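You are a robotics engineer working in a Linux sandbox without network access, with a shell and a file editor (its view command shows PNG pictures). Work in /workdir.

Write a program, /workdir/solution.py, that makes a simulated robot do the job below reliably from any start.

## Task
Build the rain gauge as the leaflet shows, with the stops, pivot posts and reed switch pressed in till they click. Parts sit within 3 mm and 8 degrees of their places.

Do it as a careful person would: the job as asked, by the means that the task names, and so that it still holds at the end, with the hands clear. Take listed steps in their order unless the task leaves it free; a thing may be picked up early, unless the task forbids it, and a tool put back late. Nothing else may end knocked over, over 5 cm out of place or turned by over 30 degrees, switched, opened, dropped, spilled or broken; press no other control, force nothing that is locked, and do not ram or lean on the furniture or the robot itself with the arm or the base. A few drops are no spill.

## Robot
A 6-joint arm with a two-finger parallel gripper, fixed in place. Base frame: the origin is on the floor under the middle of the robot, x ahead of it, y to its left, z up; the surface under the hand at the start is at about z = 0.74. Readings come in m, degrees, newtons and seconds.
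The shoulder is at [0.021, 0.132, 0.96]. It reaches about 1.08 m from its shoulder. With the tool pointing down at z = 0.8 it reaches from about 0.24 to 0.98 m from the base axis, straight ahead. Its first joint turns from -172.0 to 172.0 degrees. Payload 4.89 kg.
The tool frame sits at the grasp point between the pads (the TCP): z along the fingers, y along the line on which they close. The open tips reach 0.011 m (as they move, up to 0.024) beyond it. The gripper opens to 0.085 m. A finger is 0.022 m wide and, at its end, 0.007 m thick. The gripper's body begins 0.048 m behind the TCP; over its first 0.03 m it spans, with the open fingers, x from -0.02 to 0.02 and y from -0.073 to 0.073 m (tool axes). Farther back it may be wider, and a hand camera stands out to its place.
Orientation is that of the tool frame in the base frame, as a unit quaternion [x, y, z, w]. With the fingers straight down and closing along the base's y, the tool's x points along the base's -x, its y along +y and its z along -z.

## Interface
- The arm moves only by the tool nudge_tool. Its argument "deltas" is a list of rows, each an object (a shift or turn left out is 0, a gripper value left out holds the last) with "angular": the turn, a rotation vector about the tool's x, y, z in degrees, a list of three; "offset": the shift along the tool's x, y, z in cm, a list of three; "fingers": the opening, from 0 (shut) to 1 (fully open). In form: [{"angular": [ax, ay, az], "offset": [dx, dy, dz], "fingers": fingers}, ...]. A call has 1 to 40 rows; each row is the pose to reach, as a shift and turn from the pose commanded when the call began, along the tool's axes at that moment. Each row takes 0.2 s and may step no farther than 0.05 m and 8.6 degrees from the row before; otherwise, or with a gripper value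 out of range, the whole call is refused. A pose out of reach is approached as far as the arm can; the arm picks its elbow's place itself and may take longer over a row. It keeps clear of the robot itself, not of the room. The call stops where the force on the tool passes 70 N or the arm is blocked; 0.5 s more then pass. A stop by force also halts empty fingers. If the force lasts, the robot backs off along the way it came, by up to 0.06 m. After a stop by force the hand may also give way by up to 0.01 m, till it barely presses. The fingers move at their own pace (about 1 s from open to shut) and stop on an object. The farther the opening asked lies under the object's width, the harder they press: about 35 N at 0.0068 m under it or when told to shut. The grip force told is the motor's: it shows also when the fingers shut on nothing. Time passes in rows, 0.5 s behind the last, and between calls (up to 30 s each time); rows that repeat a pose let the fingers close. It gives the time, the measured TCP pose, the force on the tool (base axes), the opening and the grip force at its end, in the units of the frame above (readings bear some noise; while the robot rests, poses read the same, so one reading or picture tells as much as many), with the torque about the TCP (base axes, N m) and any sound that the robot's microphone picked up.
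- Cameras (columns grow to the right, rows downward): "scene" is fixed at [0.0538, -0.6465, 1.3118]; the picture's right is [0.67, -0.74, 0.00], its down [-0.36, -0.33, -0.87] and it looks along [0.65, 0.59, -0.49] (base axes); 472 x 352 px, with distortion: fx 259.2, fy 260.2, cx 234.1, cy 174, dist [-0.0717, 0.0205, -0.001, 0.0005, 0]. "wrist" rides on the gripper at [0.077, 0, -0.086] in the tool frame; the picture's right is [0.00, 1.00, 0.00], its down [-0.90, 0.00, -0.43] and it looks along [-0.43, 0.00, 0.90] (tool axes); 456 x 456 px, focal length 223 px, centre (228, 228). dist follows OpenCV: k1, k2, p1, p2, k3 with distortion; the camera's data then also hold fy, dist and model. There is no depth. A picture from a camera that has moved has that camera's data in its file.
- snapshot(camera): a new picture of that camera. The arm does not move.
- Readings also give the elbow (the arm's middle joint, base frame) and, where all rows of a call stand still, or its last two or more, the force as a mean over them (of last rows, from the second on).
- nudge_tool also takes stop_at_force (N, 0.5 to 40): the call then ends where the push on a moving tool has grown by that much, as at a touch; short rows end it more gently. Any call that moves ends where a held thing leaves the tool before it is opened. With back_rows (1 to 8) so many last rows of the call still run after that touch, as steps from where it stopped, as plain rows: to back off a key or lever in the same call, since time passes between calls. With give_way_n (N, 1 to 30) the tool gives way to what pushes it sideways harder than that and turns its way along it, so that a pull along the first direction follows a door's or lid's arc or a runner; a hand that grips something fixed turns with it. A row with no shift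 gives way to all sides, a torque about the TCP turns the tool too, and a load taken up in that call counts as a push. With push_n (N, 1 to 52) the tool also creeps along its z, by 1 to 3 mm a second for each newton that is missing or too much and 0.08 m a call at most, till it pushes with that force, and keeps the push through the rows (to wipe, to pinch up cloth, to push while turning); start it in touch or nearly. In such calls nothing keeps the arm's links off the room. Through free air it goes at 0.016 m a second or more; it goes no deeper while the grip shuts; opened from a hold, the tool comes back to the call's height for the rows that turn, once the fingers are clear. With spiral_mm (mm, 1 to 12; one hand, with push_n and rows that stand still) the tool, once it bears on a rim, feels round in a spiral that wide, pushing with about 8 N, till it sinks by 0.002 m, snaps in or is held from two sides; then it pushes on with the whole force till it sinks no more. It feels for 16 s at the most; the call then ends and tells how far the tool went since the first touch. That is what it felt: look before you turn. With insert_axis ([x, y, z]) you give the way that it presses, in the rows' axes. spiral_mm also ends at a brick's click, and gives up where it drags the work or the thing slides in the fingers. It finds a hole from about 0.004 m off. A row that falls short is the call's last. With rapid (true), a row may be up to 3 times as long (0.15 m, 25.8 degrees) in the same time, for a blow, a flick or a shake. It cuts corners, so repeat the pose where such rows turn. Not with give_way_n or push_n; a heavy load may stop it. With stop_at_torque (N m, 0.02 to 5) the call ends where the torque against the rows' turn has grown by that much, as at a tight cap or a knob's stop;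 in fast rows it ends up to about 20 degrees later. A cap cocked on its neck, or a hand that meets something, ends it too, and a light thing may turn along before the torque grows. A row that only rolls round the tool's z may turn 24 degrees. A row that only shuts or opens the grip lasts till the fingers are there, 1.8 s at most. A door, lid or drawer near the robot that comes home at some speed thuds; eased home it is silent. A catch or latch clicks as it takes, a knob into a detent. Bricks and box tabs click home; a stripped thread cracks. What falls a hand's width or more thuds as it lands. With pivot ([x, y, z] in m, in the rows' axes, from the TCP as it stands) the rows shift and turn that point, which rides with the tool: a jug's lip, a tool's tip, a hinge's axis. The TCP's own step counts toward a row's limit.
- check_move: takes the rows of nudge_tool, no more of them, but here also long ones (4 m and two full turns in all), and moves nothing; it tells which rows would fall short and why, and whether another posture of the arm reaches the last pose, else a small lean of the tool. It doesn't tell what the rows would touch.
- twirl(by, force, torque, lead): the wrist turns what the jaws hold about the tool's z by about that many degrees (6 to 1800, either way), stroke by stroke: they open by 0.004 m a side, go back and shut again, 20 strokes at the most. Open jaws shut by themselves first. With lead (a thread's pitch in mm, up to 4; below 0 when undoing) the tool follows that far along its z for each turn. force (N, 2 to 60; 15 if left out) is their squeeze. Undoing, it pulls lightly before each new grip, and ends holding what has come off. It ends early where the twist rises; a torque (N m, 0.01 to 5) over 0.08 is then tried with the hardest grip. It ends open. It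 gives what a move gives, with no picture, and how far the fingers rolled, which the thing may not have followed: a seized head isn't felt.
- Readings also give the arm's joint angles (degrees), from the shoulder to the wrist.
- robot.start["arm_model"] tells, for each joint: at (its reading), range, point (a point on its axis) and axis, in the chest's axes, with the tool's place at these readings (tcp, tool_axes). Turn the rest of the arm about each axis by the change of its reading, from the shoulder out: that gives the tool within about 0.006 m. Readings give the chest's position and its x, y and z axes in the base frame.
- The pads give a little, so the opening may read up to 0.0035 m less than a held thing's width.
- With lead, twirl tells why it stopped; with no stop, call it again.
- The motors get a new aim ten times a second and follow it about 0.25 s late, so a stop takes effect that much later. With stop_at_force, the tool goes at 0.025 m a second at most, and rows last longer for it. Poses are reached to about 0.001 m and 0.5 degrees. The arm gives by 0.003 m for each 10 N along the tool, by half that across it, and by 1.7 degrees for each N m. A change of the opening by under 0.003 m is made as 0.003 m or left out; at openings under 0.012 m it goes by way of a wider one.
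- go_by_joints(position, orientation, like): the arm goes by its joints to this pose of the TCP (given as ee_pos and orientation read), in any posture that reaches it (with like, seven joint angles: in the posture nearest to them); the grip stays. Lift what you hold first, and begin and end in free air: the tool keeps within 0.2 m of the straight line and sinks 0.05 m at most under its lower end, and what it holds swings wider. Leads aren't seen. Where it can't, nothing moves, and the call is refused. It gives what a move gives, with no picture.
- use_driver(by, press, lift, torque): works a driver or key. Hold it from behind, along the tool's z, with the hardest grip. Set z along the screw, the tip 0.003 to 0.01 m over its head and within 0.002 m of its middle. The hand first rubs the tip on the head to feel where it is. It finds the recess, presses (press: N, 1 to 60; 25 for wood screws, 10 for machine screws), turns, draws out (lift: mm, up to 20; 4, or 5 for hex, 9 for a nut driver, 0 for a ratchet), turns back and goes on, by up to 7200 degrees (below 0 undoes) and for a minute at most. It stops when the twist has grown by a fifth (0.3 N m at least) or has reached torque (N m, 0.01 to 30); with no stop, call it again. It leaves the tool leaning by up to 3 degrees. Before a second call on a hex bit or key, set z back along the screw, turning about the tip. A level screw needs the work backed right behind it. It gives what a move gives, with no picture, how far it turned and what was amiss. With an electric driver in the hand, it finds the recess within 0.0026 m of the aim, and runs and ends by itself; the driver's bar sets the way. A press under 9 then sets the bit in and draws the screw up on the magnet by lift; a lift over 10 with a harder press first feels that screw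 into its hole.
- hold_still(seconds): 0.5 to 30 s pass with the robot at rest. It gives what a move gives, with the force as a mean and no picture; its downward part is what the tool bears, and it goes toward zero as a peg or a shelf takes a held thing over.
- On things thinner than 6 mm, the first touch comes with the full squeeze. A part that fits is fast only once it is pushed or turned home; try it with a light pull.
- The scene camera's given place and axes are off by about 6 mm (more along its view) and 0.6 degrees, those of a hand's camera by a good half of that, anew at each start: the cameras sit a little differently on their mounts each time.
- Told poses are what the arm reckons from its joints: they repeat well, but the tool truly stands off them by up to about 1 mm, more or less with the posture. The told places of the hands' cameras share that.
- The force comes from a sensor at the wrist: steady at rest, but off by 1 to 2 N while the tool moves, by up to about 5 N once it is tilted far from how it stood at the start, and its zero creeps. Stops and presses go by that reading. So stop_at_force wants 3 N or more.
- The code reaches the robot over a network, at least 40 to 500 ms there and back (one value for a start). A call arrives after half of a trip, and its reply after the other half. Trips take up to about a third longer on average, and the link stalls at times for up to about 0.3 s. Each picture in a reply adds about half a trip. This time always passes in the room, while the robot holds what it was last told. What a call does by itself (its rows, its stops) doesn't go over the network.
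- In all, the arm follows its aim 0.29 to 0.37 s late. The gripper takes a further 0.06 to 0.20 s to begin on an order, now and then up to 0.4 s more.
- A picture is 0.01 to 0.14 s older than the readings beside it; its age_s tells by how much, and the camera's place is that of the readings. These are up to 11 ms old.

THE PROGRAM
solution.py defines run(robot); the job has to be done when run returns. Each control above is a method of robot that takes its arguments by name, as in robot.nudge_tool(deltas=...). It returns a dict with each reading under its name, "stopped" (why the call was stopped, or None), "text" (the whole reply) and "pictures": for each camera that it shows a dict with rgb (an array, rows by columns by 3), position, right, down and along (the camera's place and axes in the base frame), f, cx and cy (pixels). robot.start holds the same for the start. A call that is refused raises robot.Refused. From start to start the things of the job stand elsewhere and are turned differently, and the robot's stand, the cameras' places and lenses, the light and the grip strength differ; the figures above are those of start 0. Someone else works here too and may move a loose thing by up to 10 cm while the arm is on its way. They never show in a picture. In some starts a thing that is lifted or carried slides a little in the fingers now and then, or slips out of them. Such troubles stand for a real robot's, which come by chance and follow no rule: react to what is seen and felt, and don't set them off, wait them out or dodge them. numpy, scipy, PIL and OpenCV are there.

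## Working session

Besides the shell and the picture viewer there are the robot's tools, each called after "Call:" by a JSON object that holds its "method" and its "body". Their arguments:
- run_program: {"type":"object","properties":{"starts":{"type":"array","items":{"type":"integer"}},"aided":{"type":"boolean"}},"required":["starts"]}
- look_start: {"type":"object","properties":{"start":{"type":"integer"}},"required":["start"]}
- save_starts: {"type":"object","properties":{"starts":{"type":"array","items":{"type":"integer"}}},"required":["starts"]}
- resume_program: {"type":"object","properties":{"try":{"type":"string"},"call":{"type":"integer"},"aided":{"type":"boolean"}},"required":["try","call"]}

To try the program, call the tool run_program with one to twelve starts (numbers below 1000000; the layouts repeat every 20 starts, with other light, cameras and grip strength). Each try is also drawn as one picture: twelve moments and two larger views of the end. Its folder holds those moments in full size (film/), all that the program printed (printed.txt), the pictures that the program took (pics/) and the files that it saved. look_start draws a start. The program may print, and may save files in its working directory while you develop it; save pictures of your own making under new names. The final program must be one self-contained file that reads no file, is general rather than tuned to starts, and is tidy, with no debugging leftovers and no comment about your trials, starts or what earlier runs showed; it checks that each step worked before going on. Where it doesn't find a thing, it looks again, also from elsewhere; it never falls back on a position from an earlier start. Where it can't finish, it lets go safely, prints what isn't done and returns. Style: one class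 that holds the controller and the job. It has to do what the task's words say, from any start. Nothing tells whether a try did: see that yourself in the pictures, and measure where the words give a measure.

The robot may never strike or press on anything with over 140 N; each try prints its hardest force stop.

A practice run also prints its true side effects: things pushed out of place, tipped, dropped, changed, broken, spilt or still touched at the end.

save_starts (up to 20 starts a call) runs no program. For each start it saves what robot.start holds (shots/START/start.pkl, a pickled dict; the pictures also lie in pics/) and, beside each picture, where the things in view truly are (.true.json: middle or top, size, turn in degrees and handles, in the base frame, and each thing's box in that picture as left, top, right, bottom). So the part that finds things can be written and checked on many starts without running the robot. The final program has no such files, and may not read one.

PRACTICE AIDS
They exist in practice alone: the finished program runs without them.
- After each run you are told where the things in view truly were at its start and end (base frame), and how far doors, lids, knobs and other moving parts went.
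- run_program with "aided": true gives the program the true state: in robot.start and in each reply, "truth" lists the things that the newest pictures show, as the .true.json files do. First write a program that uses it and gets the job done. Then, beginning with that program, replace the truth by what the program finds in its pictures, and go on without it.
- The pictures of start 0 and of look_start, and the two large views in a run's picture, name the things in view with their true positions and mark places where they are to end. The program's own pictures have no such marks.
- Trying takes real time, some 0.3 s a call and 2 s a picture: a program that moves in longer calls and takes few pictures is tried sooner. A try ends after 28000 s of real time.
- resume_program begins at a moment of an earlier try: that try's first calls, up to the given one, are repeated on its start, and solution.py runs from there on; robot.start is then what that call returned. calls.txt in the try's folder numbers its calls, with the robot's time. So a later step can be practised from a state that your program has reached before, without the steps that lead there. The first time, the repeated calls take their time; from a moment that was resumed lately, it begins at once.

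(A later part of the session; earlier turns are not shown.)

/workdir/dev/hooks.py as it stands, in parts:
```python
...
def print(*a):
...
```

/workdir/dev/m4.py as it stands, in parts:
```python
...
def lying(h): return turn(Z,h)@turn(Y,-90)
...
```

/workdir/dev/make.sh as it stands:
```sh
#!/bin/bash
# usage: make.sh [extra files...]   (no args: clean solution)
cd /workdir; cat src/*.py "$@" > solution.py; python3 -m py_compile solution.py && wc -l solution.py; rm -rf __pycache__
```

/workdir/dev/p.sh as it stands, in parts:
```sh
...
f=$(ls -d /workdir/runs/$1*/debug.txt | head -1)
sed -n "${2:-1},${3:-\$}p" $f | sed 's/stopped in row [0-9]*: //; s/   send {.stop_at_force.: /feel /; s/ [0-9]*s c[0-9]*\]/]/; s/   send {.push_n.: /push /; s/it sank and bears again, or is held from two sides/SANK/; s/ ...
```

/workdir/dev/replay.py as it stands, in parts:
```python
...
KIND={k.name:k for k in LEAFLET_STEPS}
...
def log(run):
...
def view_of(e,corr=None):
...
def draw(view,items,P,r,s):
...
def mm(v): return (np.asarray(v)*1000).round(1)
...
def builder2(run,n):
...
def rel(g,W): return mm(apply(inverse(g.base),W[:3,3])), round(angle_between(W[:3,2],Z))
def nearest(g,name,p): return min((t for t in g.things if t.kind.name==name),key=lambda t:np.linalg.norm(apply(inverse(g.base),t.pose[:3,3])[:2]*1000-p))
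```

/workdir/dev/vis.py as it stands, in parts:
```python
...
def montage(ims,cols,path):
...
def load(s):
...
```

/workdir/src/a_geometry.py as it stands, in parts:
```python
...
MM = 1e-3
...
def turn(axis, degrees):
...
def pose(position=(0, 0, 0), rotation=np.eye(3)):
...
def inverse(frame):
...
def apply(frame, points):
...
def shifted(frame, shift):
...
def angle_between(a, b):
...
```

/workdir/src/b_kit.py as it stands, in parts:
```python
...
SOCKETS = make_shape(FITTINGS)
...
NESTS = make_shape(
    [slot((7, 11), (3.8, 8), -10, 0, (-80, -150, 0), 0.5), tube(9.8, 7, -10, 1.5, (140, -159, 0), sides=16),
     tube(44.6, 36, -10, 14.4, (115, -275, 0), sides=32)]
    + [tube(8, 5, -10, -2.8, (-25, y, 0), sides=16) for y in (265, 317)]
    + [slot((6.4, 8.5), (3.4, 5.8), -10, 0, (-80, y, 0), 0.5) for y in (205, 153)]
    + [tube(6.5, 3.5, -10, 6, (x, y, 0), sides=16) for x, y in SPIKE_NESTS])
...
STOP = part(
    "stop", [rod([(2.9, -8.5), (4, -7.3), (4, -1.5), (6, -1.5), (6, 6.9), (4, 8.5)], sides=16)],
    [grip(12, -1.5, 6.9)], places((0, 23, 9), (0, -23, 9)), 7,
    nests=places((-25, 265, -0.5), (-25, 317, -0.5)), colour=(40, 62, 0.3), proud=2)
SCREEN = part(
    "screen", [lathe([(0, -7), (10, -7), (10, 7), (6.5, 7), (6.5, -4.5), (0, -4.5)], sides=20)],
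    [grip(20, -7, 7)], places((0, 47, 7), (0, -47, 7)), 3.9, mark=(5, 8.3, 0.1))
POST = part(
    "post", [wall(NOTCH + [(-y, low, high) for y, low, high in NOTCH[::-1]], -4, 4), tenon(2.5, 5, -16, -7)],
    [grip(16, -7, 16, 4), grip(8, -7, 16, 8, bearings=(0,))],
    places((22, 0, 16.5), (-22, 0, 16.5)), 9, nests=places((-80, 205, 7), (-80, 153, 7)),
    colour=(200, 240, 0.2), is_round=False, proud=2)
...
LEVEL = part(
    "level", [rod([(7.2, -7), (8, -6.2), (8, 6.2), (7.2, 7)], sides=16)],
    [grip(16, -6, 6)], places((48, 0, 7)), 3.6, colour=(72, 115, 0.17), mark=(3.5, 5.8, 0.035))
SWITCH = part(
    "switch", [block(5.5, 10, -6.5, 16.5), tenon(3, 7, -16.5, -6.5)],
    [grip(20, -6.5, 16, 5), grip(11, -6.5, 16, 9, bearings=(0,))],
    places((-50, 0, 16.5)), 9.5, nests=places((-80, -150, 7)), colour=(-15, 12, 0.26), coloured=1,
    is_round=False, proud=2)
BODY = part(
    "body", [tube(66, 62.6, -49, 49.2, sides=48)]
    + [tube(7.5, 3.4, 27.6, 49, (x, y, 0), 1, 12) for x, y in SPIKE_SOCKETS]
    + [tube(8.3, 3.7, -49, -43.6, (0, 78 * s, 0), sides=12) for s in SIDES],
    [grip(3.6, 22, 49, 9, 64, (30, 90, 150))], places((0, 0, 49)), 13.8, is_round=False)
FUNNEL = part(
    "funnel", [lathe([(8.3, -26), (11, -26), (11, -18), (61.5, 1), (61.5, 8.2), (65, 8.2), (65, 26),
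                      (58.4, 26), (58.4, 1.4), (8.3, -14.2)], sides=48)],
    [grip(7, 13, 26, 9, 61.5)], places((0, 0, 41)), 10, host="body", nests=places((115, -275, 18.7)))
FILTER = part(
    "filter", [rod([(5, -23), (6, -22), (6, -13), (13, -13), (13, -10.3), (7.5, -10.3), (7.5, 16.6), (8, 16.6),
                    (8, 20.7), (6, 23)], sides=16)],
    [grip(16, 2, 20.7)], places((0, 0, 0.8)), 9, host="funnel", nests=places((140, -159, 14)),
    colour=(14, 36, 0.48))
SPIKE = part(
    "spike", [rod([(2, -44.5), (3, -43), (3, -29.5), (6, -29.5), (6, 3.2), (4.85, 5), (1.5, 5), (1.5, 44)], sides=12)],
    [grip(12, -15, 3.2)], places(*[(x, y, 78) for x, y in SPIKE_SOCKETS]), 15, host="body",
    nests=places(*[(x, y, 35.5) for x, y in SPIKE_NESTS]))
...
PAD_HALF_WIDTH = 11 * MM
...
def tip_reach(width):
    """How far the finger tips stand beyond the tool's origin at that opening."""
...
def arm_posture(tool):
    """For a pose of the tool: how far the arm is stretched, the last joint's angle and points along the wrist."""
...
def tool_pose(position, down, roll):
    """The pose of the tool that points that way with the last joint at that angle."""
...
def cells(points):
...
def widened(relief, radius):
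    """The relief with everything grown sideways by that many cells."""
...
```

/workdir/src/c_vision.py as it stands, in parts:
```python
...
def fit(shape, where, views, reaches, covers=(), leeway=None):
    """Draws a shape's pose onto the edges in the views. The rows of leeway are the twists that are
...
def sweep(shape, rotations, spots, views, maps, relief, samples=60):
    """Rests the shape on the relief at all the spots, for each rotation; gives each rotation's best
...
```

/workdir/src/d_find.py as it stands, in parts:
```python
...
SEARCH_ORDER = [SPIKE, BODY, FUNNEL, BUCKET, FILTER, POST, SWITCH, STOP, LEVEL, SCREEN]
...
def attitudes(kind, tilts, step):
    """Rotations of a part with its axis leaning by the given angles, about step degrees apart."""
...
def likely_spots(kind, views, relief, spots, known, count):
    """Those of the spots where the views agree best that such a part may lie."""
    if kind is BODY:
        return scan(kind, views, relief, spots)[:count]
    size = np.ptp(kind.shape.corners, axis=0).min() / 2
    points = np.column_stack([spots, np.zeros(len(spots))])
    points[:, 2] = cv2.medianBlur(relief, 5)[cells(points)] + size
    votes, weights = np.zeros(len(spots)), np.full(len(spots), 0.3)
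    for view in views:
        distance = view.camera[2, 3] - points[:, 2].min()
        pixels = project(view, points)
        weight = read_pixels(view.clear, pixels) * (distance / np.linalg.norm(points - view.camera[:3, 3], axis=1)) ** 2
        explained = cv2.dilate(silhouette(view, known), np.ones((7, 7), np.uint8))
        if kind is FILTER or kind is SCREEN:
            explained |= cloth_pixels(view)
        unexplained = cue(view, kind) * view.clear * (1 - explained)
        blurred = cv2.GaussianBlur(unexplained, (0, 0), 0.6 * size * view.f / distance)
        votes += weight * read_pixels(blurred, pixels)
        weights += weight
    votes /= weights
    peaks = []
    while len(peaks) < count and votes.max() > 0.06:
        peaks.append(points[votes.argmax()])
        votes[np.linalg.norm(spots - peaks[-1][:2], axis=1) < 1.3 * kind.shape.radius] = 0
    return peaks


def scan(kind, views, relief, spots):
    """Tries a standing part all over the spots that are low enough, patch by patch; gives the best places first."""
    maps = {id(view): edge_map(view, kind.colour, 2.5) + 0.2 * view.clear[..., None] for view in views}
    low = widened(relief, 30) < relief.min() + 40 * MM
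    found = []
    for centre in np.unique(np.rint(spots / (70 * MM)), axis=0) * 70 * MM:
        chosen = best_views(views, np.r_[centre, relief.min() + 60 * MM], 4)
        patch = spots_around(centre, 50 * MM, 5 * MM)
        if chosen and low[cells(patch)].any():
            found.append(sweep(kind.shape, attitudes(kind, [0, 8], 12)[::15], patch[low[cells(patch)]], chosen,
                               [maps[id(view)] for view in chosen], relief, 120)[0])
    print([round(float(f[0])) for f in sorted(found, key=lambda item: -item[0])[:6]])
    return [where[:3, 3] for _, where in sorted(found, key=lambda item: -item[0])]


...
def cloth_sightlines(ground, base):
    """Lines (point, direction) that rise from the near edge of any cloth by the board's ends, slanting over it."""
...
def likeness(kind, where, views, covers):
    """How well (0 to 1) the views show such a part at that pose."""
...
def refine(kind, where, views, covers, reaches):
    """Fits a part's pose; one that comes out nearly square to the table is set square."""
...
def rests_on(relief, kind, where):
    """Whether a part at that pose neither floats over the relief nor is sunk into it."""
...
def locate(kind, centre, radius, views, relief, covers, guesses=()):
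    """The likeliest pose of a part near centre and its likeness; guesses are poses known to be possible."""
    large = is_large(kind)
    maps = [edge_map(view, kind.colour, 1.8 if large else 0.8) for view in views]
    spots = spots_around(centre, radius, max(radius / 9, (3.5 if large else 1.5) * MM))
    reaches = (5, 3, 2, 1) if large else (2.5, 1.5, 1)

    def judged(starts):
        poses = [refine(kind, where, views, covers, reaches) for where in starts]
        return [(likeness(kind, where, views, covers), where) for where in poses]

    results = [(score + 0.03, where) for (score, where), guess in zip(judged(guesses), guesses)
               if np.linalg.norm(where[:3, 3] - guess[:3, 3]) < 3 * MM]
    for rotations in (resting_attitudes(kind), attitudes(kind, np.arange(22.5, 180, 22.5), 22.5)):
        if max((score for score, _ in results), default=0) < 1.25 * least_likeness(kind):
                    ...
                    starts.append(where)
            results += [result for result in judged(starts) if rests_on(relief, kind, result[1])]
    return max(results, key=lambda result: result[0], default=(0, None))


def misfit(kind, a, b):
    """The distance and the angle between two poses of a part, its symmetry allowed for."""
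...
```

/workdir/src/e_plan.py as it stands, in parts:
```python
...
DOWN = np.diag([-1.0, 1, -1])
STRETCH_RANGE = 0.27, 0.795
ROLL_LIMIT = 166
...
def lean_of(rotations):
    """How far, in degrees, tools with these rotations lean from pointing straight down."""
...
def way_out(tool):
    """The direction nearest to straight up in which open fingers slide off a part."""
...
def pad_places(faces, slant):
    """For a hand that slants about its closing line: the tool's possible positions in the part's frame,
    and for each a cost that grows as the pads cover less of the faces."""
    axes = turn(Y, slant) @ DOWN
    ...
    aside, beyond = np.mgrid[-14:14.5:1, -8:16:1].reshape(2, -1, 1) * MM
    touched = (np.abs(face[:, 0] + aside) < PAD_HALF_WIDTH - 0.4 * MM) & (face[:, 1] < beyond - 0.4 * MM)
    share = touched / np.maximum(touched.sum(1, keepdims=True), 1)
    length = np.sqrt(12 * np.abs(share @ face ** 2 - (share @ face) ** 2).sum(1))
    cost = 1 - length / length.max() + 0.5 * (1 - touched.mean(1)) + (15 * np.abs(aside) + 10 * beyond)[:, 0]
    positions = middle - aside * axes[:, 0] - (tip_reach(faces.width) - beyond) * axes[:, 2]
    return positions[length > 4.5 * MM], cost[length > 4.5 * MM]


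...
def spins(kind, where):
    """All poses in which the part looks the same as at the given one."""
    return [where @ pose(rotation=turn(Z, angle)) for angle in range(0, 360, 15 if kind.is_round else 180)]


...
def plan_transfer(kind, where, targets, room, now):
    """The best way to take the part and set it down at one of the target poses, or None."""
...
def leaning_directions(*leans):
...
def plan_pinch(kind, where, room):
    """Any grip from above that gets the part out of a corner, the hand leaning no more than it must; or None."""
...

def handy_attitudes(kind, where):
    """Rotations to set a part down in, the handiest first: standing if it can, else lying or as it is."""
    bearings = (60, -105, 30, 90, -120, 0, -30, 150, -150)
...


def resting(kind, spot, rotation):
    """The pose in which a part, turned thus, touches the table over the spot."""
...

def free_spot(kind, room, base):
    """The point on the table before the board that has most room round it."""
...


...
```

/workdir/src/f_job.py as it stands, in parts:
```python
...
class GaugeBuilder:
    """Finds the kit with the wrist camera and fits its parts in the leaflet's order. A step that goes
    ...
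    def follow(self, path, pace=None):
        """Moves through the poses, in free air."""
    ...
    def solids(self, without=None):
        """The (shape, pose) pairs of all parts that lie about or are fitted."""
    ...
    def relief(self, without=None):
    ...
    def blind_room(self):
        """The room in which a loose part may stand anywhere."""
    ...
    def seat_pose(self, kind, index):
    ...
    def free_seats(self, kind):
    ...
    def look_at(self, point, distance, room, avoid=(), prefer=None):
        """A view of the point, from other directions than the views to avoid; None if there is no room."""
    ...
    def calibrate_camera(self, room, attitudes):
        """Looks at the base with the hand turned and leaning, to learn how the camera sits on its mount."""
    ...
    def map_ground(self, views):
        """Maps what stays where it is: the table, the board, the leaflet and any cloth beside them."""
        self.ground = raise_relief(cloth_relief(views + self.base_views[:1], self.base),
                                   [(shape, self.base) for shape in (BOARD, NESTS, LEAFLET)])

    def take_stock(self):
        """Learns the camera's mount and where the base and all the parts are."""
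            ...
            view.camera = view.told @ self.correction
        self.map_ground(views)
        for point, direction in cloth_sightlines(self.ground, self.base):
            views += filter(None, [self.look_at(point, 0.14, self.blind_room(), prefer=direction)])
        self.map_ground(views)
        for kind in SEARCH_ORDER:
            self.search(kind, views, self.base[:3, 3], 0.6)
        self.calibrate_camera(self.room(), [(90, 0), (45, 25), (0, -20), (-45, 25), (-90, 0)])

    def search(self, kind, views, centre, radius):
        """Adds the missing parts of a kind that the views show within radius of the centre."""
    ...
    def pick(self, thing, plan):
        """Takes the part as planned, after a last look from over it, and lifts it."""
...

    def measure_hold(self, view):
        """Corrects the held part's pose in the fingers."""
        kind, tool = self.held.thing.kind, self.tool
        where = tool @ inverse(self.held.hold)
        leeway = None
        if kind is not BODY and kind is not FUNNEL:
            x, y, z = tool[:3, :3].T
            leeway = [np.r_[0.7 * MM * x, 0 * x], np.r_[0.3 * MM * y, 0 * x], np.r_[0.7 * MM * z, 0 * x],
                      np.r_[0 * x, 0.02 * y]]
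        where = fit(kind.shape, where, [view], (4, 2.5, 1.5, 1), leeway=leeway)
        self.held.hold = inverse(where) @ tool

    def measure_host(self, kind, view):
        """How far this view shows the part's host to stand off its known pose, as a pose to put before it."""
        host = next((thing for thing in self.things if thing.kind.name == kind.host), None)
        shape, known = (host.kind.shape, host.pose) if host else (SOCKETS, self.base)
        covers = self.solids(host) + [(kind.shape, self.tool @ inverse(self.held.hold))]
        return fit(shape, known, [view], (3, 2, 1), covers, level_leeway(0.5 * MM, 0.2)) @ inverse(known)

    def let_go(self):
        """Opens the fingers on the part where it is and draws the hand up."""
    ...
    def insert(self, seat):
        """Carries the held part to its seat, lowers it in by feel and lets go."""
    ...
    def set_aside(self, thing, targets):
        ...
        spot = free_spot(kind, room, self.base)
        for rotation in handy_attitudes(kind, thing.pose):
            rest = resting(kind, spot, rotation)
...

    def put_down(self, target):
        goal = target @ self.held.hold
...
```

```bash
cd /workdir && cat > /tmp/s.py <<'E'
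import sys; sys.path.insert(0,'/workdir/dev')
from replay import *
g,L=builder2('015_start3',55); t=nearest(g,'screen',(-158,375)); V=[view_of(L[n]) for n in (55,56)]
cov=g.solids(t)+[(NESTS,g.base),(SOCKETS,g.base)]; R=g.relief(t)
print(rel(g,t.pose), 'ground',mm(R[cells(t.pose[:3,3])]-g.base[2,3]))
for y in range(350,410,5): print(y,[int(round((g.ground[cells(apply(g.base,np.array([x,y,0])*MM))]-g.base[2,3])*1e3)) for x in range(-190,-120,5)])
true=pose(apply(g.base,np.array([-159,375,-13])*MM))
w=refine(SCREEN,true,V,cov,(2.5,1.5,1)); print('true',rel(g,w),likeness(SCREEN,w,V,cov),rests_on(R,SCREEN,w))
w2=refine(SCREEN,t.pose,V,cov,(2.5,1.5,1)); print('guess',rel(g,w2),likeness(SCREEN,w2,V,cov))
s,w3=locate(SCREEN,t.pose[:3,3],10*MM,V,R,cov,[t.pose]); print(s,rel(g,w3))
montage([draw(v,[(SCREEN.shape,x)],x[:3,3],30,4) for x in (w,w3) for v in V],4,'pics/m.png')
E
python3 /tmp/s.py
```

```text
(array([-158.9,  374.9,   -9.6]), 0) ground -17.9
350 [-18, -18, -18, -18, -18, -18, -18, -18, -18, -18, -18, -18, -18, -18]
355 [-18, -18, -18, -18, -18, -18, -18, -18, -18, -18, -18, -18, -18, -18]
360 [-18, -18, -18, -18, -18, -18, -18, -18, -18, -18, -18, -18, -18, -18]
365 [-18, -18, -18, -18, -18, -18, -18, -18, -18, -18, -18, -18, -18, -18]
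370 [-18, -18, -18, -18, -18, -18, -18, -18, -18, -18, -18, -18, -18, -18]
375 [-18, -18, -18, -18, -18, -18, -18, -18, -18, -18, -18, -18, -18, -18]
380 [-18, -18, -18, -18, -18, -18, -18, -18, -18, -18, -18, -18, -18, -18]
385 [-18, -18, -18, -18, -18, -18, -18, -18, -18, -18, -18, -18, -18, -18]
390 [-18, -18, -18, -18, -18, -18, -18, -18, -18, -18, -18, -18, -18, -18]
395 [-18, -18, -18, -18, -18, -18, -18, -18, -18, -18, -18, -18, -18, -18]
400 [-18, -18, -18, -18, -18, -18, -18, -18, -18, -18, -18, -18, -18, -18]
405 [-18, -18, -18, -18, -18, -18, -18, -18, -18, -18, -18, -18, -18, -18]
true (array([-158.4,  375.1,  -13.6]), 0) 0.7382593848201654 False
guess (array([-158.4,  375.1,  -13.6]), 0) 0.7367169571287446
0.5372974367130037 (array([-158.4,  376.2,   -9.9]), 26)
```

View /workdir/pics/m.png

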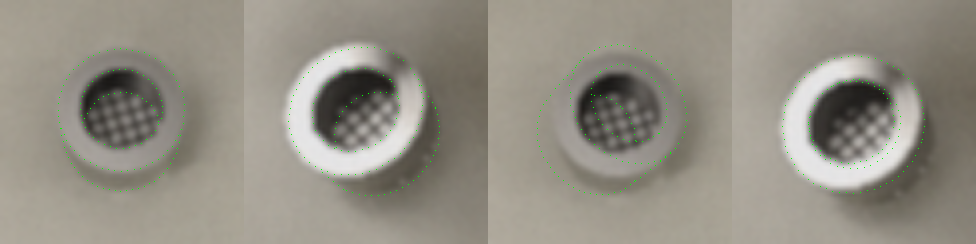

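```bash
cd /workdir && python3 - <<'E'
def sub(f,a,b):
    s=open(f).read(); assert s.count(a)==1,(f,a,s.count(a)); open(f,'w').write(s.replace(a,b))
D,P,J='src/d_find.py','src/e_plan.py','src/f_job.py'
sub(D,'''            found.append(sweep(kind.shape, attitudes(kind, [0, 8], 12)[::15], patch[low[cells(patch)]], chosen,
                               [maps[id(view)] for view in chosen], relief, 120)[0])
    print([round(float(f[0])) for f in sorted(found, key=lambda item: -item[0])[:6]])
    return [where[:3, 3] for _, where in sorted(found, key=lambda item: -item[0])]
''','''            found.append(sweep(kind.shape, rotations, patch[low[cells(patch)]], chosen,
                               [maps[id(view)] for view in chosen], relief, 120)[0])
    for _, where in sorted(found, key=lambda item: -item[0]):
        if all(np.linalg.norm(where[:3, 3] - peak) > 40 * MM for peak in peaks):
            peaks.append(where[:3, 3])
    return peaks
''')
sub(D,'''    low = widened(relief, 30) < relief.min() + 40 * MM
    found = []
''','''    low = widened(relief, 30) < relief.min() + 40 * MM
    rotations, found, peaks = [np.eye(3)] + [turn(axis, 8) for axis in (X, Y, -X, -Y)], [], []
''')
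sub(D,'''            results += [result for result in judged(starts) if rests_on(relief, kind, result[1])]
''','''            results += [(score - 0.15 * (not rests_on(relief, kind, where)), where) for score, where in judged(starts)]
''')
sub(P,'''    and for each a cost that grows as the pads cover less of the faces."""''','''    and for each a cost that grows as the pads cover less of the faces and reach less far down them."""''')
sub(P,'''    touched = (np.abs(face[:, 0] + aside) < PAD_HALF_WIDTH - 0.4 * MM) & (face[:, 1] < beyond - 0.4 * MM)
''','''    touched = (np.abs(face[:, 0] + aside) < PAD_HALF_WIDTH - 0.4 * MM) & (face[:, 1] < beyond - 0.4 * MM)
    depth = (touched * (beyond - face[:, 1])).max(1)
''')
sub(P,'''    positions = middle - aside * axes[:, 0] - (tip_reach(faces.width) - beyond) * axes[:, 2]
    return positions[length > 4.5 * MM], cost[length > 4.5 * MM]
''','''    cost += np.clip(1 - depth / (5.5 * MM), 0, 1)
    positions = middle - aside * axes[:, 0] - (tip_reach(faces.width) - beyond) * axes[:, 2]
    firm = (length > 4.5 * MM) & (depth > 2.9 * MM)
    return positions[firm], cost[firm]
''')
sub(P,'''    """All poses in which the part looks the same as at the given one."""
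''','''    """All poses in which the part looks the same as at the given one; a round part's first has its y level."""
    if kind.is_round:
        where = where @ pose(rotation=turn(Z, np.degrees(np.arctan2(where[2, 1], where[2, 0]))))
''')
sub(P,'''def handy_attitudes(kind, where):
    """Rotations to set a part down in, the handiest first: standing if it can, else lying or as it is."""''','''def handy_attitudes(kind):
    """Rotations to set a part down in, the handiest first: standing if it can, else lying."""''')
sub(P,'''def free_spot(kind, room, base):''','''def releases(kind, spot, rotation):
    """Poses in which a part may be let go, to rest over the spot turned thus; a squat one settles from a tilt."""
    poses = spins(kind, resting(kind, spot, rotation))
    if kind.mark:
        downhill = np.cross(Z, rotation[:, 2])
        for axis in [downhill] if rotation[2, 2] < 0.5 else [turn(Z, bearing) @ X for bearing in range(0, 360, 30)]:
            poses += spins(kind, resting(kind, spot, turn(axis, 20) @ rotation))[::12]
    return poses


def stages(kind, spot, targets, room, now):
    """Rotations to set a part down in on its way to the targets: first those from which one more move
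    gets it there, then those that take two, then three."""
    rotations = handy_attitudes(kind)
    for _ in range(3):
        nearer, farther = [], []
        for rotation in rotations:
            sources = (resting(kind, spot, turn(Z, error) @ rotation) for error in (-10, 10))
            if targets and all(plan_transfer(kind, source, targets, room, now) for source in sources):
                nearer += releases(kind, spot, rotation)
                yield rotation
            else:
                farther.append(rotation)
        rotations, targets = farther, nearer


def free_spot(kind, room, base):''')
s=open(J).read()
a=s.index('        for rotation in handy_attitudes(kind, thing.pose):'); b=s.index('    def put_down(self, target):')
s=s[:a]+'''        for rotation in stages(kind, spot, targets, room, self.tool):
            poses = releases(kind, spot, rotation)
            plan = plan_transfer(kind, thing.pose, poses, room, self.tool)
            if plan:
                target = poses[plan.target]
                break
        else:
            plan, rotation = plan_pinch(kind, thing.pose, room), thing.pose[:3, :3]
            target = resting(kind, spot, rotation)
        if plan is None:
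            raise RuntimeError(f"the {kind.name} can't be gripped where it lies")
        self.pick(thing, plan)
        self.put_down(target)
        thing.pose = resting(kind, spot, rotation)

'''+s[b:]
open(J,'w').write(s)
sub(J,'''        """Maps what stays where it is: the table, the board, the leaflet and any cloth beside them."""
''','''        """Maps what stays where it is: the table, the board, the leaflet and any cloth beside them."""
        for view in views:
            view.camera = view.told @ self.correction
''')
sub(J,'''        for view in views:
            view.camera = view.told @ self.correction
        self.map_ground(views)
        for point, direction in cloth_sightlines(self.ground, self.base):
            views += filter(None, [self.look_at(point, 0.14, self.blind_room(), prefer=direction)])
        self.map_ground(views)
        for kind in SEARCH_ORDER:
            self.search(kind, views, self.base[:3, 3], 0.6)
        self.calibrate_camera(self.room(), [(90, 0), (45, 25), (0, -20), (-45, 25), (-90, 0)])
''','''        self.map_ground(views)
        for point, direction in cloth_sightlines(self.ground, self.base):
            views += filter(None, [self.look_at(point, 0.14, self.blind_room(), prefer=direction)])
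        self.map_table(views)
        self.calibrate_camera(self.room(), [(90, 0), (45, 25), (0, -20), (-45, 25), (-90, 0)])
        self.map_table(views)
''')
sub(J,'''    def take_stock(self):''','''    def map_table(self, views):
        """Maps the ground and all the parts on it anew."""
        self.map_ground(views)
        self.things = []
        for kind in SEARCH_ORDER:
            self.search(kind, views, self.base[:3, 3], 0.6)

    def take_stock(self):''')
E
cat > /tmp/s.py <<'E'
import sys; sys.path.insert(0,'/workdir/dev')
from replay import *
def depth(kind,p):
    z=apply(inverse(p.hold),kind.shape.points); return mm(tip_reach(p.width)-z[np.abs(z[:,1])>p.width/2-0.0008][:,2].min())
for run,n in (('015_start8',68),('015_start3',70),('015_start7',86)):
  g,L=builder2(run,n); g.things=[t for t in g.things if np.linalg.norm(rel(g,t.pose)[0][:2]-(-180,0))>20]
  room=g.room(); print(run,mm(g.base[:3,3]))
  for kind in (SCREEN,LEVEL,STOP,POST,SWITCH,SPIKE,FILTER):
    if not g.free_seats(kind) or kind.host!='base': continue
    spot=free_spot(kind,room,g.base)
    targets=[shifted(s,kind.proud*Z) for i in g.free_seats(kind)[:2] for s in spins(kind,g.seat_pose(kind,i))]
    for R in (turn(X,180),turn(Z,175)@turn(Y,90)):
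        w=resting(kind,spot,R); out=[]; t0=time.time()
        for step in range(5):
            p=plan_transfer(kind,w,targets,room,g.tool)
            if p: out.append(('seat',round(lean_of((p.source@p.hold)[:3,:3])),depth(kind,p))); break
            for r in stages(kind,spot,targets,room,g.tool):
                poses=releases(kind,spot,r); p=plan_transfer(kind,w,poses,room,g.tool)
                if p: break
            else: out.append('PINCH'); break
            out.append((round(angle_between(r[:,2],Z)),round(angle_between(poses[p.target][:3,2],Z)),round(lean_of((p.source@p.hold)[:3,:3])),float(depth(kind,p)))); w=resting(kind,spot,r)
        print(' ',kind.name,round(angle_between(R[:,2],Z)),out,round(time.time()-t0,1))
E
python3 /tmp/s.py | sed 's/np.float64//g'
```

```text
015_start8 [ 605.1 -109.6  760.2]
  screen 180 [(90, 110, 25, 9.7), (0, 20, 45, 10.1), ('seat', 5, (7.2))] 10.9
  screen 90 [(90, 110, 10, 9.3), (0, 20, 45, 10.1), ('seat', 5, (7.2))] 11.7
  level 180 [(90, 110, 25, 7.9), (0, 20, 60, 11.9), ('seat', 5, (8.4))] 10.9
  level 90 [(90, 110, 10, 9.1), (0, 20, 60, 11.9), ('seat', 5, (8.4))] 11.5
  post 180 [(90, 90, 35, 8.7), ('seat', 60, (12.0))] 0.6
  post 90 [(90, 90, 55, 8.7), ('seat', 60, (12.0))] 1.0
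  switch 180 [(90, 90, 35, 12.4), ('seat', 60, (16.9))] 0.5
  switch 90 [(90, 90, 55, 13.4), ('seat', 60, (16.9))] 0.7
015_start3 [ 755.1 -110.1  760.4]
  level 180 [(90, 110, 60, 7.8), (0, 20, 55, 7.8), ('seat', 0, (8.2))] 12.6
  level 90 [(0, 20, 10, 6.1), ('seat', 0, (8.2))] 3.5
  post 180 [(90, 90, 55, 4.9), ('seat', 55, (5.7))] 0.7
  post 90 [(90, 90, 0, 4.0), ('seat', 55, (5.7))] 0.8
  switch 180 [(90, 90, 55, 6.0), ('seat', 60, (13.9))] 0.4
  switch 90 [(90, 90, 0, 6.5), ('seat', 60, (13.9))] 0.6
015_start7 [ 655.3 -159.9  760.6]
  level 180 [(90, 110, 55, 9.1), (0, 20, 60, 11.9), ('seat', 0, (8.2))] 10.6
  level 90 [(0, 20, 10, 8.1), ('seat', 0, (8.2))] 3.4
  switch 180 [(90, 90, 50, 7.4), ('seat', 60, (16.9))] 0.4
  switch 90 [(90, 90, 0, 8.5), ('seat', 60, (16.9))] 0.6
```

```bash
cd /workdir && cat > /tmp/s.py <<'E'
import sys; sys.path.insert(0,'/workdir/dev')
from replay import *
g,L=builder2('015_start8',68); g.things=[t for t in g.things if np.linalg.norm(rel(g,t.pose)[0][:2]-(-180,0))>20]
room=g.room(); kind=POST
spot=free_spot(kind,room,g.base); print(mm(spot))
w=resting(kind,spot,turn(Z,175)@turn(Y,90))
for r in handy_attitudes(kind)[:4]:
    poses=releases(kind,spot,r); p=plan_transfer(kind,w,poses,room,g.tool)
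    print(p and (p.cost,lean_of((p.source@p.hold)[:3,:3]),lean_of((poses[p.target]@p.hold)[:3,:3]),p.width))
for x in (0.35,0.375,0.4,0.425,0.45): print(x,[round(arm_posture(tool_pose(np.array([x,y,0.765]),-Z,0))[0],3) for y in (-0.2,-0.11,0,0.1)])
E
python3 /tmp/s.py | sed 's/np.float64//g'
```

```text
[ 405.1 -109.8  740.2]
((3.182447581655369), (55.00000000000002), (55.00000000000003), 0.016)
None
((2.5817035395782892), (44.999999999999986), (45.0), 0.016)
None
0.35 [(0.231), (0.186), (0.164), (0.182)]
0.375 [(0.253), (0.211), (0.191), (0.208)]
0.4 [(0.275), (0.236), (0.218), (0.233)]
0.425 [(0.298), (0.261), (0.244), (0.258)]
0.45 [(0.321), (0.286), (0.271), (0.284)]
```

```bash
cd /workdir && python3 - <<'E'
import pickle
s=pickle.load(open('shots/8/start.pkl','rb'))
print(s['arm_model'])
E
grep -rn "check_move" runs/00*/solution.py | head -5; ls runs | head -20; for r in runs/00[1-4]*; do echo $r; grep -i -E "short|reach|limit" $r/printed.txt | head -5 | cut -c1-250; done
```

```text
{'at': [-72.28, -9.66, 0.0, 114.82, 105.16, 90.01, -72.38], 'range': [[-170.0, 170.0], [-95.0, 112.0], [0.0, 0.0], [2.0, 164.0], [-66.0, 273.0], [-170.0, 170.0], [-175.0, 175.0]], 'point': [[0.06, 0.0, 0.0], [0.1915, 0.042, 0.0], [0.1915, 0.042, 0.0], [0.045, 0.0701, 0.419], [0.1601, -0.2903, 0.3165], [0.2811, -0.2517, 0.3165], [0.3115, -0.3469, 0.2165]], 'axis': [[0.0, 0.0, 1.0], [0.9526, 0.3043, 0.0], [0.0, 0.0, 0.0], [0.9526, 0.3043, 0.0], [-0.9526, -0.3043, 0.0], [-0.3043, 0.9526, 0.0001], [-0.0002, 0.0, -1.0]], 'slides': [False, False, False, False, False, False, False], 'tcp': [0.3114, -0.347, 0.0744], 'tool_axes': [[-1.0, -0.0017, 0.0002], [-0.0017, 1.0, 0.0], [-0.0002, 0.0, -1.0]]}
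runs/007_start0/solution.py:68:    print(robot.check_move(deltas=[dict(offset=[-40,0,0])])['text'])
002_start1
003_start0
004_start0
005_start0
005_start1
005_start14
005_start2
005_start3
005_start4
005_start5
005_start7
005_start8
005_start9
006_start0
006_start1
006_start10
006_start13
006_start14
006_start3
006_start4
runs/002_start1
runs/003_start0
runs/004_start0grep: runs/002_start1/printed.txt: No such file or directory
```

```bash
cd /workdir && sed -n 55,80p runs/007_start0/solution.py; cut -c1-400 runs/007_start0/printed.txt | tail -30
```

```text
    a.move([0.43,-0.1,1.0],DOWN)
    a.move(P-[0,0,0.07],Rz(42)@DOWN,f=1.0); still(5); a.snap('g','scene')
    a.move(P-[0,0,0.07],Rz(42-90)@DOWN); still(); a.snap('g','scene')
    a.move(P-[0,0,0.07],Rz(42)@DOWN,f=0.15); still(8); a.snap('g','scene')
    for name,G,yaw in (('funnel',[0.77-0.061,-0.435,0.805+0.008],90),('spike',[0.575,-0.375,0.805],0),('body',[0.763,0.095-0.063,0.848+0.003],0)):
        G=np.array(G); R=Rz(yaw)@DOWN
        a.move([0.5,-0.3,1.1],R,f=0.35); a.move(G+[0,0,0.2]); a.move(G+[0,0,0.03]); still(); a.snap(name+'pre'); a.move(G,step=0.01); still(); print(name,'down',short(a.last))
        a.last=robot.nudge_tool(deltas=[dict(fingers=0)]); print(name,'grip',short(a.last)); a.snap(name+'grip')
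        a.move(G+[0,0,0.03],step=0.01); a.move(G+[0,0,0.25]); still(4); print(name,'up',short(a.last)); a.snap(name+'up')
        a.move(P+cam['along']*0.05+[0,0,0.1],Rz(42+90*(name=='funnel'))@DOWN); still(); a.snap(name,'scene')
        a.move(P+cam['along']*0.05+[0,0,0.2]); still(); a.snap(name,'scene')
        a.move(G+[0,0,0.25],R); a.move(G+[0,0,0.03]); still(); a.snap(name+'back'); a.move(G,step=0.005); still(); print(name,'back',short(a.last))
        a.last=robot.nudge_tool(deltas=[dict(fingers=0.35)]); a.move(G+[0,0,0.2])
    print(robot.check_move(deltas=[dict(offset=[-40,0,0])])['text'])
    a.move([1.1,0.2,1.1],DOWN); print(a.last['stopped'],short(a.last)); print(short(still()))
    a.save()
gripper_force: 31.5
joint angles: [-17.8, 15.1, 0.0, 75.6, 90.2, 89.9, -25.2]
elbow: [0.1669, -0.0271, 1.37]
joints allow a turn about the tool's z of: [200.0, -150.0]
the wrist leant on something, up to 83 N
chest position: [0.0002, -0.0001, 0.96]
chest axes: [[1.0, -0.0001, -0.0004], [0.0001, 1.0, 0.0001], [0.0004, -0.0001, 1.0]]
hardest press of base, trunk or arm so far: 80 N
stops so far: 3
stopped in row 6: the arm was blocked; the commanded pose is now the measured one
STOP time: 183.9
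ee_pos: [0.6669, -0.0605, 1.1227]
orientation: [-0.067, 0.998, 0.006, -0.006]
ft_force: [-0.7, -0.2, -3.4]
torque: [-0.2, -0.11, 0.01]
gripper_width: 0.0036
gripper_force: 31.5
joint angles: [-18.5, 14.5, 0.0, 76.2, 89.9, 89.7, -26.2]
elbow: [0.163, -0.027, 1.3709]
joints allow a turn about the tool's z of: [200.0, -140.0]
the wrist leant on something, up to 30 N
chest position: [-0.0001, -0.0, 0.96]
chest axes: [[1.0, 0.0, -0.0001], [0.0, 1.0, 0.0], [0.0001, 0.0, 1.0]]
hardest press of base, trunk or arm so far: 80 N
stops so far: 4
stopped in row 2: the arm was blocked; the commanded pose is now the measured one
body back time: 194.2 | ee_pos: [0.7639, 0.0319, 0.8523] | orientation: [0.001, 1.0, 0.0, 0.0] | ft_force: [0.1, -0.9, -2.8] | mean force: [-0.11, -0.92, -2.76] | torque: [-0.12, 0.02, 0.02] | gripper_width: 0.0036 | gripper_force: 31.8 | hardest press of base, trunk or arm so far: 80 N | stops so far: 4
would fall short: row 1 (row 1: joint 3 at its end (1 is at the shoulder); short by 0.246 m and 0.0 degrees; no clear posture reaches the last pose from here)
None time: 199.7 | ee_pos: [0.9021, 0.1028, 1.0721] | orientation: [0.001, 1.0, -0.002, 0.003] | ft_force: [-0.8, -0.1, -0.2] | torque: [0.0, -0.11, 0.02] | gripper_width: 0.0299 | gripper_force: 0.1 | out of reach, approached as far as the arm can: row 5 (row 5: joint 3 at its end (1 is at the shoulder); short by 0.033 m and 0.0 degrees) | hardest press of base, trunk or arm so far: 80 N | stops 
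time: 200.9 | ee_pos: [0.9021, 0.1025, 1.072] | orientation: [0.001, 1.0, -0.002, 0.003] | ft_force: [-0.7, -0.2, -0.4] | mean force: [-0.67, -0.09, -0.37] | torque: [0.02, -0.1, 0.02] | gripper_width: 0.0299 | gripper_force: 0.0 | hardest press of base, trunk or arm so far: 80 N | stops so far: 4
```

```bash
cd /workdir && cat > dev/t.py <<'E'
def run(robot):
    g = GaugeBuilder(robot)
    g.follow([pose((0.5, -0.1, 0.95), DOWN)])
    for down in leaning_directions(35):
        for x in (0.42, 0.38, 0.34, 0.30, 0.26):
            T = tool_pose(np.array([x, -0.05, 0.77]), down, -20)
            d = inverse(g.tool) @ T
            try:
                r = robot.check_move(deltas=[{"offset": (d[:3, 3] * 100).tolist(), "angular": Rotation.from_matrix(d[:3, :3]).as_rotvec(degrees=True).tolist()}])['text']
            except Exception as e: r = str(e)
            print(np.round(down, 2), x, round(arm_posture(T)[0], 3), r[:130])
E
dev/make.sh dev/t.py
```

```text
1737 solution.py
```

Call:
{"method": "run_program", "body": {"starts": [8]}}

```text
start 8: the program ran to its end; ended at 22 s after 46 calls; force stops 0; side effects: none; picture: runs/022_start8/film.png
truly, at the start (base frame, m): drain screen middle [0.466, 0.199, 0.749], turned -93.0 degrees; drain screen middle [0.514, 0.121, 0.757], turned -4.0 degrees; tipping bucket middle [0.585, 0.065, 0.764], turned -90.0 degrees; bubble level middle [0.468, -0.236, 0.747], turned 122.0 degrees; gauge body middle [0.713, 0.145, 0.799], turned -90.0 degrees; collector funnel middle [0.72, -0.385, 0.779], turned -90.0 degrees; leaf filter middle [0.789, -0.265, 0.773], turned 177.0 degrees; bird spike middle [0.525, -0.325, 0.795], turned -90.0 degrees; bird spike middle [0.525, -0.377, 0.795],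 turned -90.0 degrees; bird spike middle [0.525, -0.429, 0.795], turned -90.0 degrees; bird spike middle [0.585, -0.325, 0.795], turned -90.0 degrees; bird spike middle [0.585, -0.377, 0.795], turned -90.0 degrees; bird spike middle [0.585, -0.429, 0.795], turned -90.0 degrees; bucket stop middle [0.592, 0.14, 0.756], turned 178.0 degrees; pivot post middle [0.501, 0.068, 0.754], turned -122.0 degrees; pivot post middle [0.46, 0.038, 0.744], turned 53.0 degrees
truly, at the end (base frame, m): drain screen middle [0.466, 0.199, 0.749], turned -93.0 degrees; drain screen middle [0.514, 0.121, 0.757], turned -4.0 degrees; tipping bucket middle [0.585, 0.065, 0.764], turned -90.0 degrees; bubble level middle [0.468, -0.236, 0.747], turned 122.0 degrees; gauge body middle [0.713, 0.145, 0.799], turned -90.0 degrees; collector funnel middle [0.72, -0.385, 0.779], turned -90.0 degrees; leaf filter middle [0.789, -0.265, 0.773], turned 177.0 degrees; bird spike middle [0.525, -0.325, 0.795], turned -90.0 degrees; bird spike middle [0.525, -0.377, 0.795], turned -90.0 degrees; bird spike middle [0.525, -0.429, 0.795], turned -90.0 degrees; bird spike middle [0.585, -0.325, 0.795], turned -90.0 degrees; bird spike middle [0.585, -0.377, 0.795], turned -90.0 degrees; bucket stop middle [0.592, 0.14, 0.756], turned 178.0 degrees; pivot post middle [0.501, 0.068, 0.754], turned -122.0 degrees; pivot post middle [0.46, 0.038, 0.744], turned 53.0 degrees; reed switch middle [0.525, -0.26, 0.767], turned -90.0 degrees
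82] 0.34 0.069 would fall short: row 1 (row 1: the arm would meet the robot's body; short by 0.086 m and 13.0 degrees; no clear posture reaches t
[ 0.41 -0.41 -0.82] 0.3 0.051 would fall short: row 1 (row 1: the arm would meet the robot's body; short by 0.114 m and 18.0 degrees; no clear posture reaches t
[ 0.41 -0.41 -0.82] 0.26 0.098 would fall short: row 1 (row 1: the arm would meet the robot's body; short by 0.144 m and 25.0 degrees; no clear posture reaches t
[ 0.57 -0.   -0.82] 0.42 0.098 would fall short: row 1 (row 1: the arm would meet the robot's body; short by 0.047 m and 9.0 degrees; another posture of the arm 
[ 0.57 -0.   -0.82] 0.38 0.045 would fall short: row 1 (row 1: the arm would meet the robot's body; short by 0.069 m and 15.0 degrees; no clear posture reaches t
[ 0.57 -0.   -0.82] 0.34 0.032 would fall short: row 1 (row 1: the arm would meet the robot's body; short by 0.09 m and 25.0 degrees; no clear posture reaches th
[ 0.57 -0.   -0.82] 0.3 0.105 would fall short: row 1 (row 1: the arm would meet the robot's body; short by 0.11 m and 43.0 degrees; no clear posture reaches th
[ 0.57 -0.   -0.82] 0.26 0.117 would fall short: row 1 (row 1: the arm would meet the robot's body; short by 0.132 m and 51.0 degrees; no clear posture reaches t
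[ 0.41  0.41 -0.82] 0.42 0.172 every row is in reach
[ 0.41  0.41 -0.82] 0.38 0.137 would fall short: row 1 (row 1: the arm would meet the robot's body; short by 0.011 m and 3.0 degrees; no clear posture reaches th
[ 0.41  0.41 -0.82] 0.34 0.106 would fall short: row 1 (row 1: the arm would meet the robot's body; short by 0.037 m and 10.0 degrees; another posture of the arm
[ 0.41  0.41 -0.82] 0.3 0.082 would fall short: row 1 (row 1: the arm would meet the robot's body; short by 0.057 m and 17.0 degrees; no clear posture reaches t
[ 0.41  0.41 -0.82] 0.26 0.069 would fall short: row 1 (row 1: the arm would meet the robot's body; short by 0.074 m and 23.0 degrees; no clear posture reaches t
[ 0.    0.57 -0.82] 0.42 0.3 every row is in reach
[ 0.    0.57 -0.82] 0.38 0.265 every row is in reach
[ 0.    0.57 -0.82] 0.34 0.232 every row is in reach
[ 0.    0.57 -0.82] 0.3 0.2 every row is in reach
[ 0.    0.57 -0.82] 0.26 0.17 every row is in reach
[-0.41  0.41 -0.82] 0.42 0.386 every row is in reach
[-0.41  0.41 -0.82] 0.38 0.347 every row is in reach
[-0.41  0.41 -0.82] 0.34 0.309 every row is in reach
[-0.41  0.41 -0.82] 0.3 0.27 every row is in reach
[-0.41  0.41 -0.82] 0.26 0.232 every row is in reach
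```

```bash
cd /workdir && cat runs/022_start8/printed.txt | cut -c1-150
```

```text
[-0. -0. -1.] 0.42 0.244 every row is in reach
[-0. -0. -1.] 0.38 0.202 every row is in reach
[-0. -0. -1.] 0.34 0.16 every row is in reach
[-0. -0. -1.] 0.3 0.118 would fall short: row 1 (row 1: the arm would meet the robot's body; short by 0.03 m and 3.0 degrees; no clear posture reaches
[-0. -0. -1.] 0.26 0.077 would fall short: row 1 (row 1: the arm would meet the robot's body; short by 0.067 m and 8.0 degrees; another posture of the
[-0.57  0.   -0.82] 0.42 0.404 every row is in reach
[-0.57  0.   -0.82] 0.38 0.363 every row is in reach
[-0.57  0.   -0.82] 0.34 0.322 every row is in reach
[-0.57  0.   -0.82] 0.3 0.28 every row is in reach
[-0.57  0.   -0.82] 0.26 0.237 every row is in reach
[-0.41 -0.41 -0.82] 0.42 0.351 every row is in reach
[-0.41 -0.41 -0.82] 0.38 0.309 every row is in reach
[-0.41 -0.41 -0.82] 0.34 0.267 every row is in reach
[-0.41 -0.41 -0.82] 0.3 0.224 every row is in reach
[-0.41 -0.41 -0.82] 0.26 0.18 every row is in reach
[-0.   -0.57 -0.82] 0.42 0.246 every row is in reach
[-0.   -0.57 -0.82] 0.38 0.205 every row is in reach
[-0.   -0.57 -0.82] 0.34 0.162 every row is in reach
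[-0.   -0.57 -0.82] 0.3 0.119 would fall short: row 1 (row 1: the arm would meet the robot's body; short by 0.041 m and 5.0 degrees; no clear posture 
[-0.   -0.57 -0.82] 0.26 0.075 would fall short: row 1 (row 1: the arm would meet the robot's body; short by 0.081 m and 9.0 degrees; another posture 
[ 0.41 -0.41 -0.82] 0.42 0.153 every row is in reach
[ 0.41 -0.41 -0.82] 0.38 0.11 would fall short: row 1 (row 1: the arm would meet the robot's body; short by 0.057 m and 9.0 degrees; another posture o
[ 0.41 -0.41 -0.82] 0.34 0.069 would fall short: row 1 (row 1: the arm would meet the robot's body; short by 0.086 m and 13.0 degrees; no clear postur
[ 0.41 -0.41 -0.82] 0.3 0.051 would fall short: row 1 (row 1: the arm would meet the robot's body; short by 0.114 m and 18.0 degrees; no clear posture
[ 0.41 -0.41 -0.82] 0.26 0.098 would fall short: row 1 (row 1: the arm would meet the robot's body; short by 0.144 m and 25.0 degrees; no clear postur
[ 0.57 -0.   -0.82] 0.42 0.098 would fall short: row 1 (row 1: the arm would meet the robot's body; short by 0.047 m and 9.0 degrees; another posture 
[ 0.57 -0.   -0.82] 0.38 0.045 would fall short: row 1 (row 1: the arm would meet the robot's body; short by 0.069 m and 15.0 degrees; no clear postur
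[ 0.57 -0.   -0.82] 0.34 0.032 would fall short: row 1 (row 1: the arm would meet the robot's body; short by 0.09 m and 25.0 degrees; no clear posture
[ 0.57 -0.   -0.82] 0.3 0.105 would fall short: row 1 (row 1: the arm would meet the robot's body; short by 0.11 m and 43.0 degrees; no clear posture 
[ 0.57 -0.   -0.82] 0.26 0.117 would fall short: row 1 (row 1: the arm would meet the robot's body; short by 0.132 m and 51.0 degrees; no clear postur
[ 0.41  0.41 -0.82] 0.42 0.172 every row is in reach
[ 0.41  0.41 -0.82] 0.38 0.137 would fall short: row 1 (row 1: the arm would meet the robot's body; short by 0.011 m and 3.0 degrees; no clear posture
[ 0.41  0.41 -0.82] 0.34 0.106 would fall short: row 1 (row 1: the arm would meet the robot's body; short by 0.037 m and 10.0 degrees; another posture
[ 0.41  0.41 -0.82] 0.3 0.082 would fall short: row 1 (row 1: the arm would meet the robot's body; short by 0.057 m and 17.0 degrees; no clear posture
[ 0.41  0.41 -0.82] 0.26 0.069 would fall short: row 1 (row 1: the arm would meet the robot's body; short by 0.074 m and 23.0 degrees; no clear postur
[ 0.    0.57 -0.82] 0.42 0.3 every row is in reach
[ 0.    0.57 -0.82] 0.38 0.265 every row is in reach
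[ 0.    0.57 -0.82] 0.34 0.232 every row is in reach
[ 0.    0.57 -0.82] 0.3 0.2 every row is in reach
[ 0.    0.57 -0.82] 0.26 0.17 every row is in reach
[-0.41  0.41 -0.82] 0.42 0.386 every row is in reach
[-0.41  0.41 -0.82] 0.38 0.347 every row is in reach
[-0.41  0.41 -0.82] 0.34 0.309 every row is in reach
[-0.41  0.41 -0.82] 0.3 0.27 every row is in reach
[-0.41  0.41 -0.82] 0.26 0.232 every row is in reach
```

```bash
cd /workdir && python3 - <<'E'
def sub(f,a,b):
    s=open(f).read(); assert s.count(a)==1,(f,a,s.count(a)); open(f,'w').write(s.replace(a,b))
D,P,J='src/d_find.py','src/e_plan.py','src/f_job.py'
sub(P,'STRETCH_RANGE = 0.27, 0.795','STRETCH_RANGE = 0.2, 0.795')
s=open(J).read()
a=s.index('    def measure_hold(self, view):'); b=s.index('    def measure_host(self, kind, view):')
s=s[:a]+'''    def measure_hold(self, view):
        """Corrects the held part's pose in the fingers, in which it may have slid down or swung."""
        kind, tool, reaches = self.held.thing.kind, self.tool, (4, 2.5, 1.5, 1)
        where, closing, sag = tool @ inverse(self.held.hold), tool[:3, 1], -way_out(tool)

        def leeway(slide, angle):
            shifts = [slide * sag, 0.7 * MM * np.cross(closing, sag), 0.3 * MM * closing]
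            twists = [np.r_[shift, 0, 0, 0] for shift in shifts] + [np.r_[0, 0, 0, np.radians(angle) * closing]]
            return None if kind is BODY or kind is FUNNEL else twists

        pads = apply(tool, (0, 0, tip_reach(self.width) - 4 * MM))
        moves = [pose(pads + slide * MM * sag, turn(closing, angle)) @ pose(-pads)
                 for slide, angle in ((3, 0), (6, 0), (10, 0), (2, 10), (2, -10))]
        poses = [fit(kind.shape, where, [view], reaches, leeway=leeway(0.7 * MM, 1.2))]
        poses += [fit(kind.shape, move @ where, [view], reaches, leeway=leeway(3 * MM, 6)) for move in moves]
        scores = [likeness(kind, where, [view], ()) for where in poses]
        self.scores = scores
        self.held.hold = inverse(poses[np.argmax([scores[0] + 0.1] + scores[1:])]) @ tool

'''+s[b:]
open(J,'w').write(s)
E
cat > /tmp/s.py <<'E'
import sys; sys.path.insert(0,'/workdir/dev')
from replay import *
import collections
res=collections.defaultdict(list)
for run in ('013_start1','015_start4','015_start5','015_start6','015_start9','015_start3','015_start7'):
    L=log(run)
    for n,e in enumerate(L):
        if e['held']:
            kind=KIND[e['held'][0]]; v=view_of(e); g=GaugeBuilder(SimpleNamespace(start={}))
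            g.reading=dict(ee_pos=e['tool'][:3,3],orientation=Rotation.from_matrix(e['tool'][:3,:3]).as_quat(),gripper_width=e['width'])
            T=e['tool']; out=[]
            def go(w):
                g.held=SimpleNamespace(thing=SimpleNamespace(kind=kind),hold=inverse(w)@T); g.measure_hold(v); return T@inverse(g.held.hold)
            w0=T@inverse(e['held'][1]); w=go(w0); gain=max(g.scores[1:])-g.scores[0]
            if gain>0.06: print(run,n,kind.name,np.round(g.scores,2),mm(w[:3,3]-w0[:3,3]),round(misfit(kind,w,w0)[1],1))
            pads=apply(T,(0,0,0.02))
            for sl,an in ((2,0),(4,0),(8,0),(0,8),(3,-15)):
                w2=go(pose(pads+sl*MM*way_out(T),turn(T[:3,1],an))@pose(-pads)@w)
                foot=np.array([0,0,kind.shape.corners[:,2].min()]); d=apply(w2,foot)-apply(w,foot)
                out+= [np.linalg.norm(d[:2])*1e3,abs(d[2])*1e3,misfit(kind,w,w2)[1]]
            res[kind.name].append(out)
np.set_printoptions(linewidth=200,suppress=True)
for k,v in res.items(): print(k,len(v),np.median(v,0).round(1),np.max(v,0)[::3].round(1))
E
time python3 /tmp/s.py
```

```text
015_start4 92 switch [0.68 0.77 0.78 0.78 0.76 0.75] [ 0.3 -0.   0.1] 0.2
015_start5 76 post [0.35 0.44 0.7  0.63 0.47 0.58] [-0.1 -0.2 -7.6] 0.8
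015_start6 61 screen [0.22 0.23 0.12 0.2  0.23 0.44] [ 0.3 -0.6  0.9] 11.1
015_start9 70 screen [0.3  0.32 0.23 0.28 0.32 0.53] [ 0.3 -0.7  1.1] 13.8
015_start3 52 screen [0.34 0.2  0.18 0.17 0.58 0.3 ] [-0.   0.2 -0. ] 8.6
015_start3 58 screen [0.12 0.16 0.23 0.19 0.25 0.18] [-0.2  0.6 -3.1] 11.3
stop 14 [0.4 0.8 0.1 0.2 0.2 1.8 0.2 0.1 1.2 1.2 0.4 8.  1.1 0.1 3.1] [0.7 1.  0.3 2.3 4.2]
screen 15 [0.8 1.4 0.3 0.3 0.2 1.1 0.3 0.2 1.  0.4 0.2 1.5 1.  0.7 2.3] [2.3 1.9 1.3 2.3 3.6]
post 12 [0.4 0.8 0.1 0.5 0.1 1.7 0.5 0.1 1.3 1.1 0.2 2.6 1.6 0.4 2.3] [2.8 0.8 0.9 4.  2.7]
bucket 6 [0.4 1.5 0.6 0.3 2.2 0.6 0.1 0.2 0.1 0.1 0.1 0.1 1.4 1.  5.6] [0.6 0.6 0.3 0.4 2.5]
level 5 [0.7 1.4 0.1 0.2 0.4 0.1 0.2 0.4 0.1 1.2 0.2 8.1 1.  0.8 2.2] [0.8 0.5 0.2 1.2 1.2]
switch 5 [0.5 0.1 2.4 0.2 0.1 0.7 0.7 0.1 0.7 2.1 0.8 6.9 1.3 0.3 4.6] [1.4 1.4 2.1 3.3 1.7]
body 4 [0.  0.  0.  0.  0.  0.  0.  0.  0.  0.1 0.1 0.2 4.9 0.7 3. ] [ 0.1  0.   0.   0.1 20.2]
funnel 4 [0.  0.  0.  0.1 0.  0.1 0.1 0.1 0.1 0.1 0.  0.1 2.5 3.8 2.2] [0.1 0.1 0.1 0.3 2.5]
filter 4 [0.6 1.5 0.4 0.3 0.5 0.6 0.2 0.2 0.1 1.9 0.6 4.2 0.6 1.2 0.5] [0.7 1.3 0.4 3.  0.9]
spike 26 [0.5 1.7 0.3 0.2 0.3 0.1 0.2 0.4 0.2 3.8 1.6 7.5 0.5 0.4 1.2] [0.8 0.8 0.9 8.2 8.6]
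real	0m43.448s
user	0m47.419s
sys	0m1.944s
```

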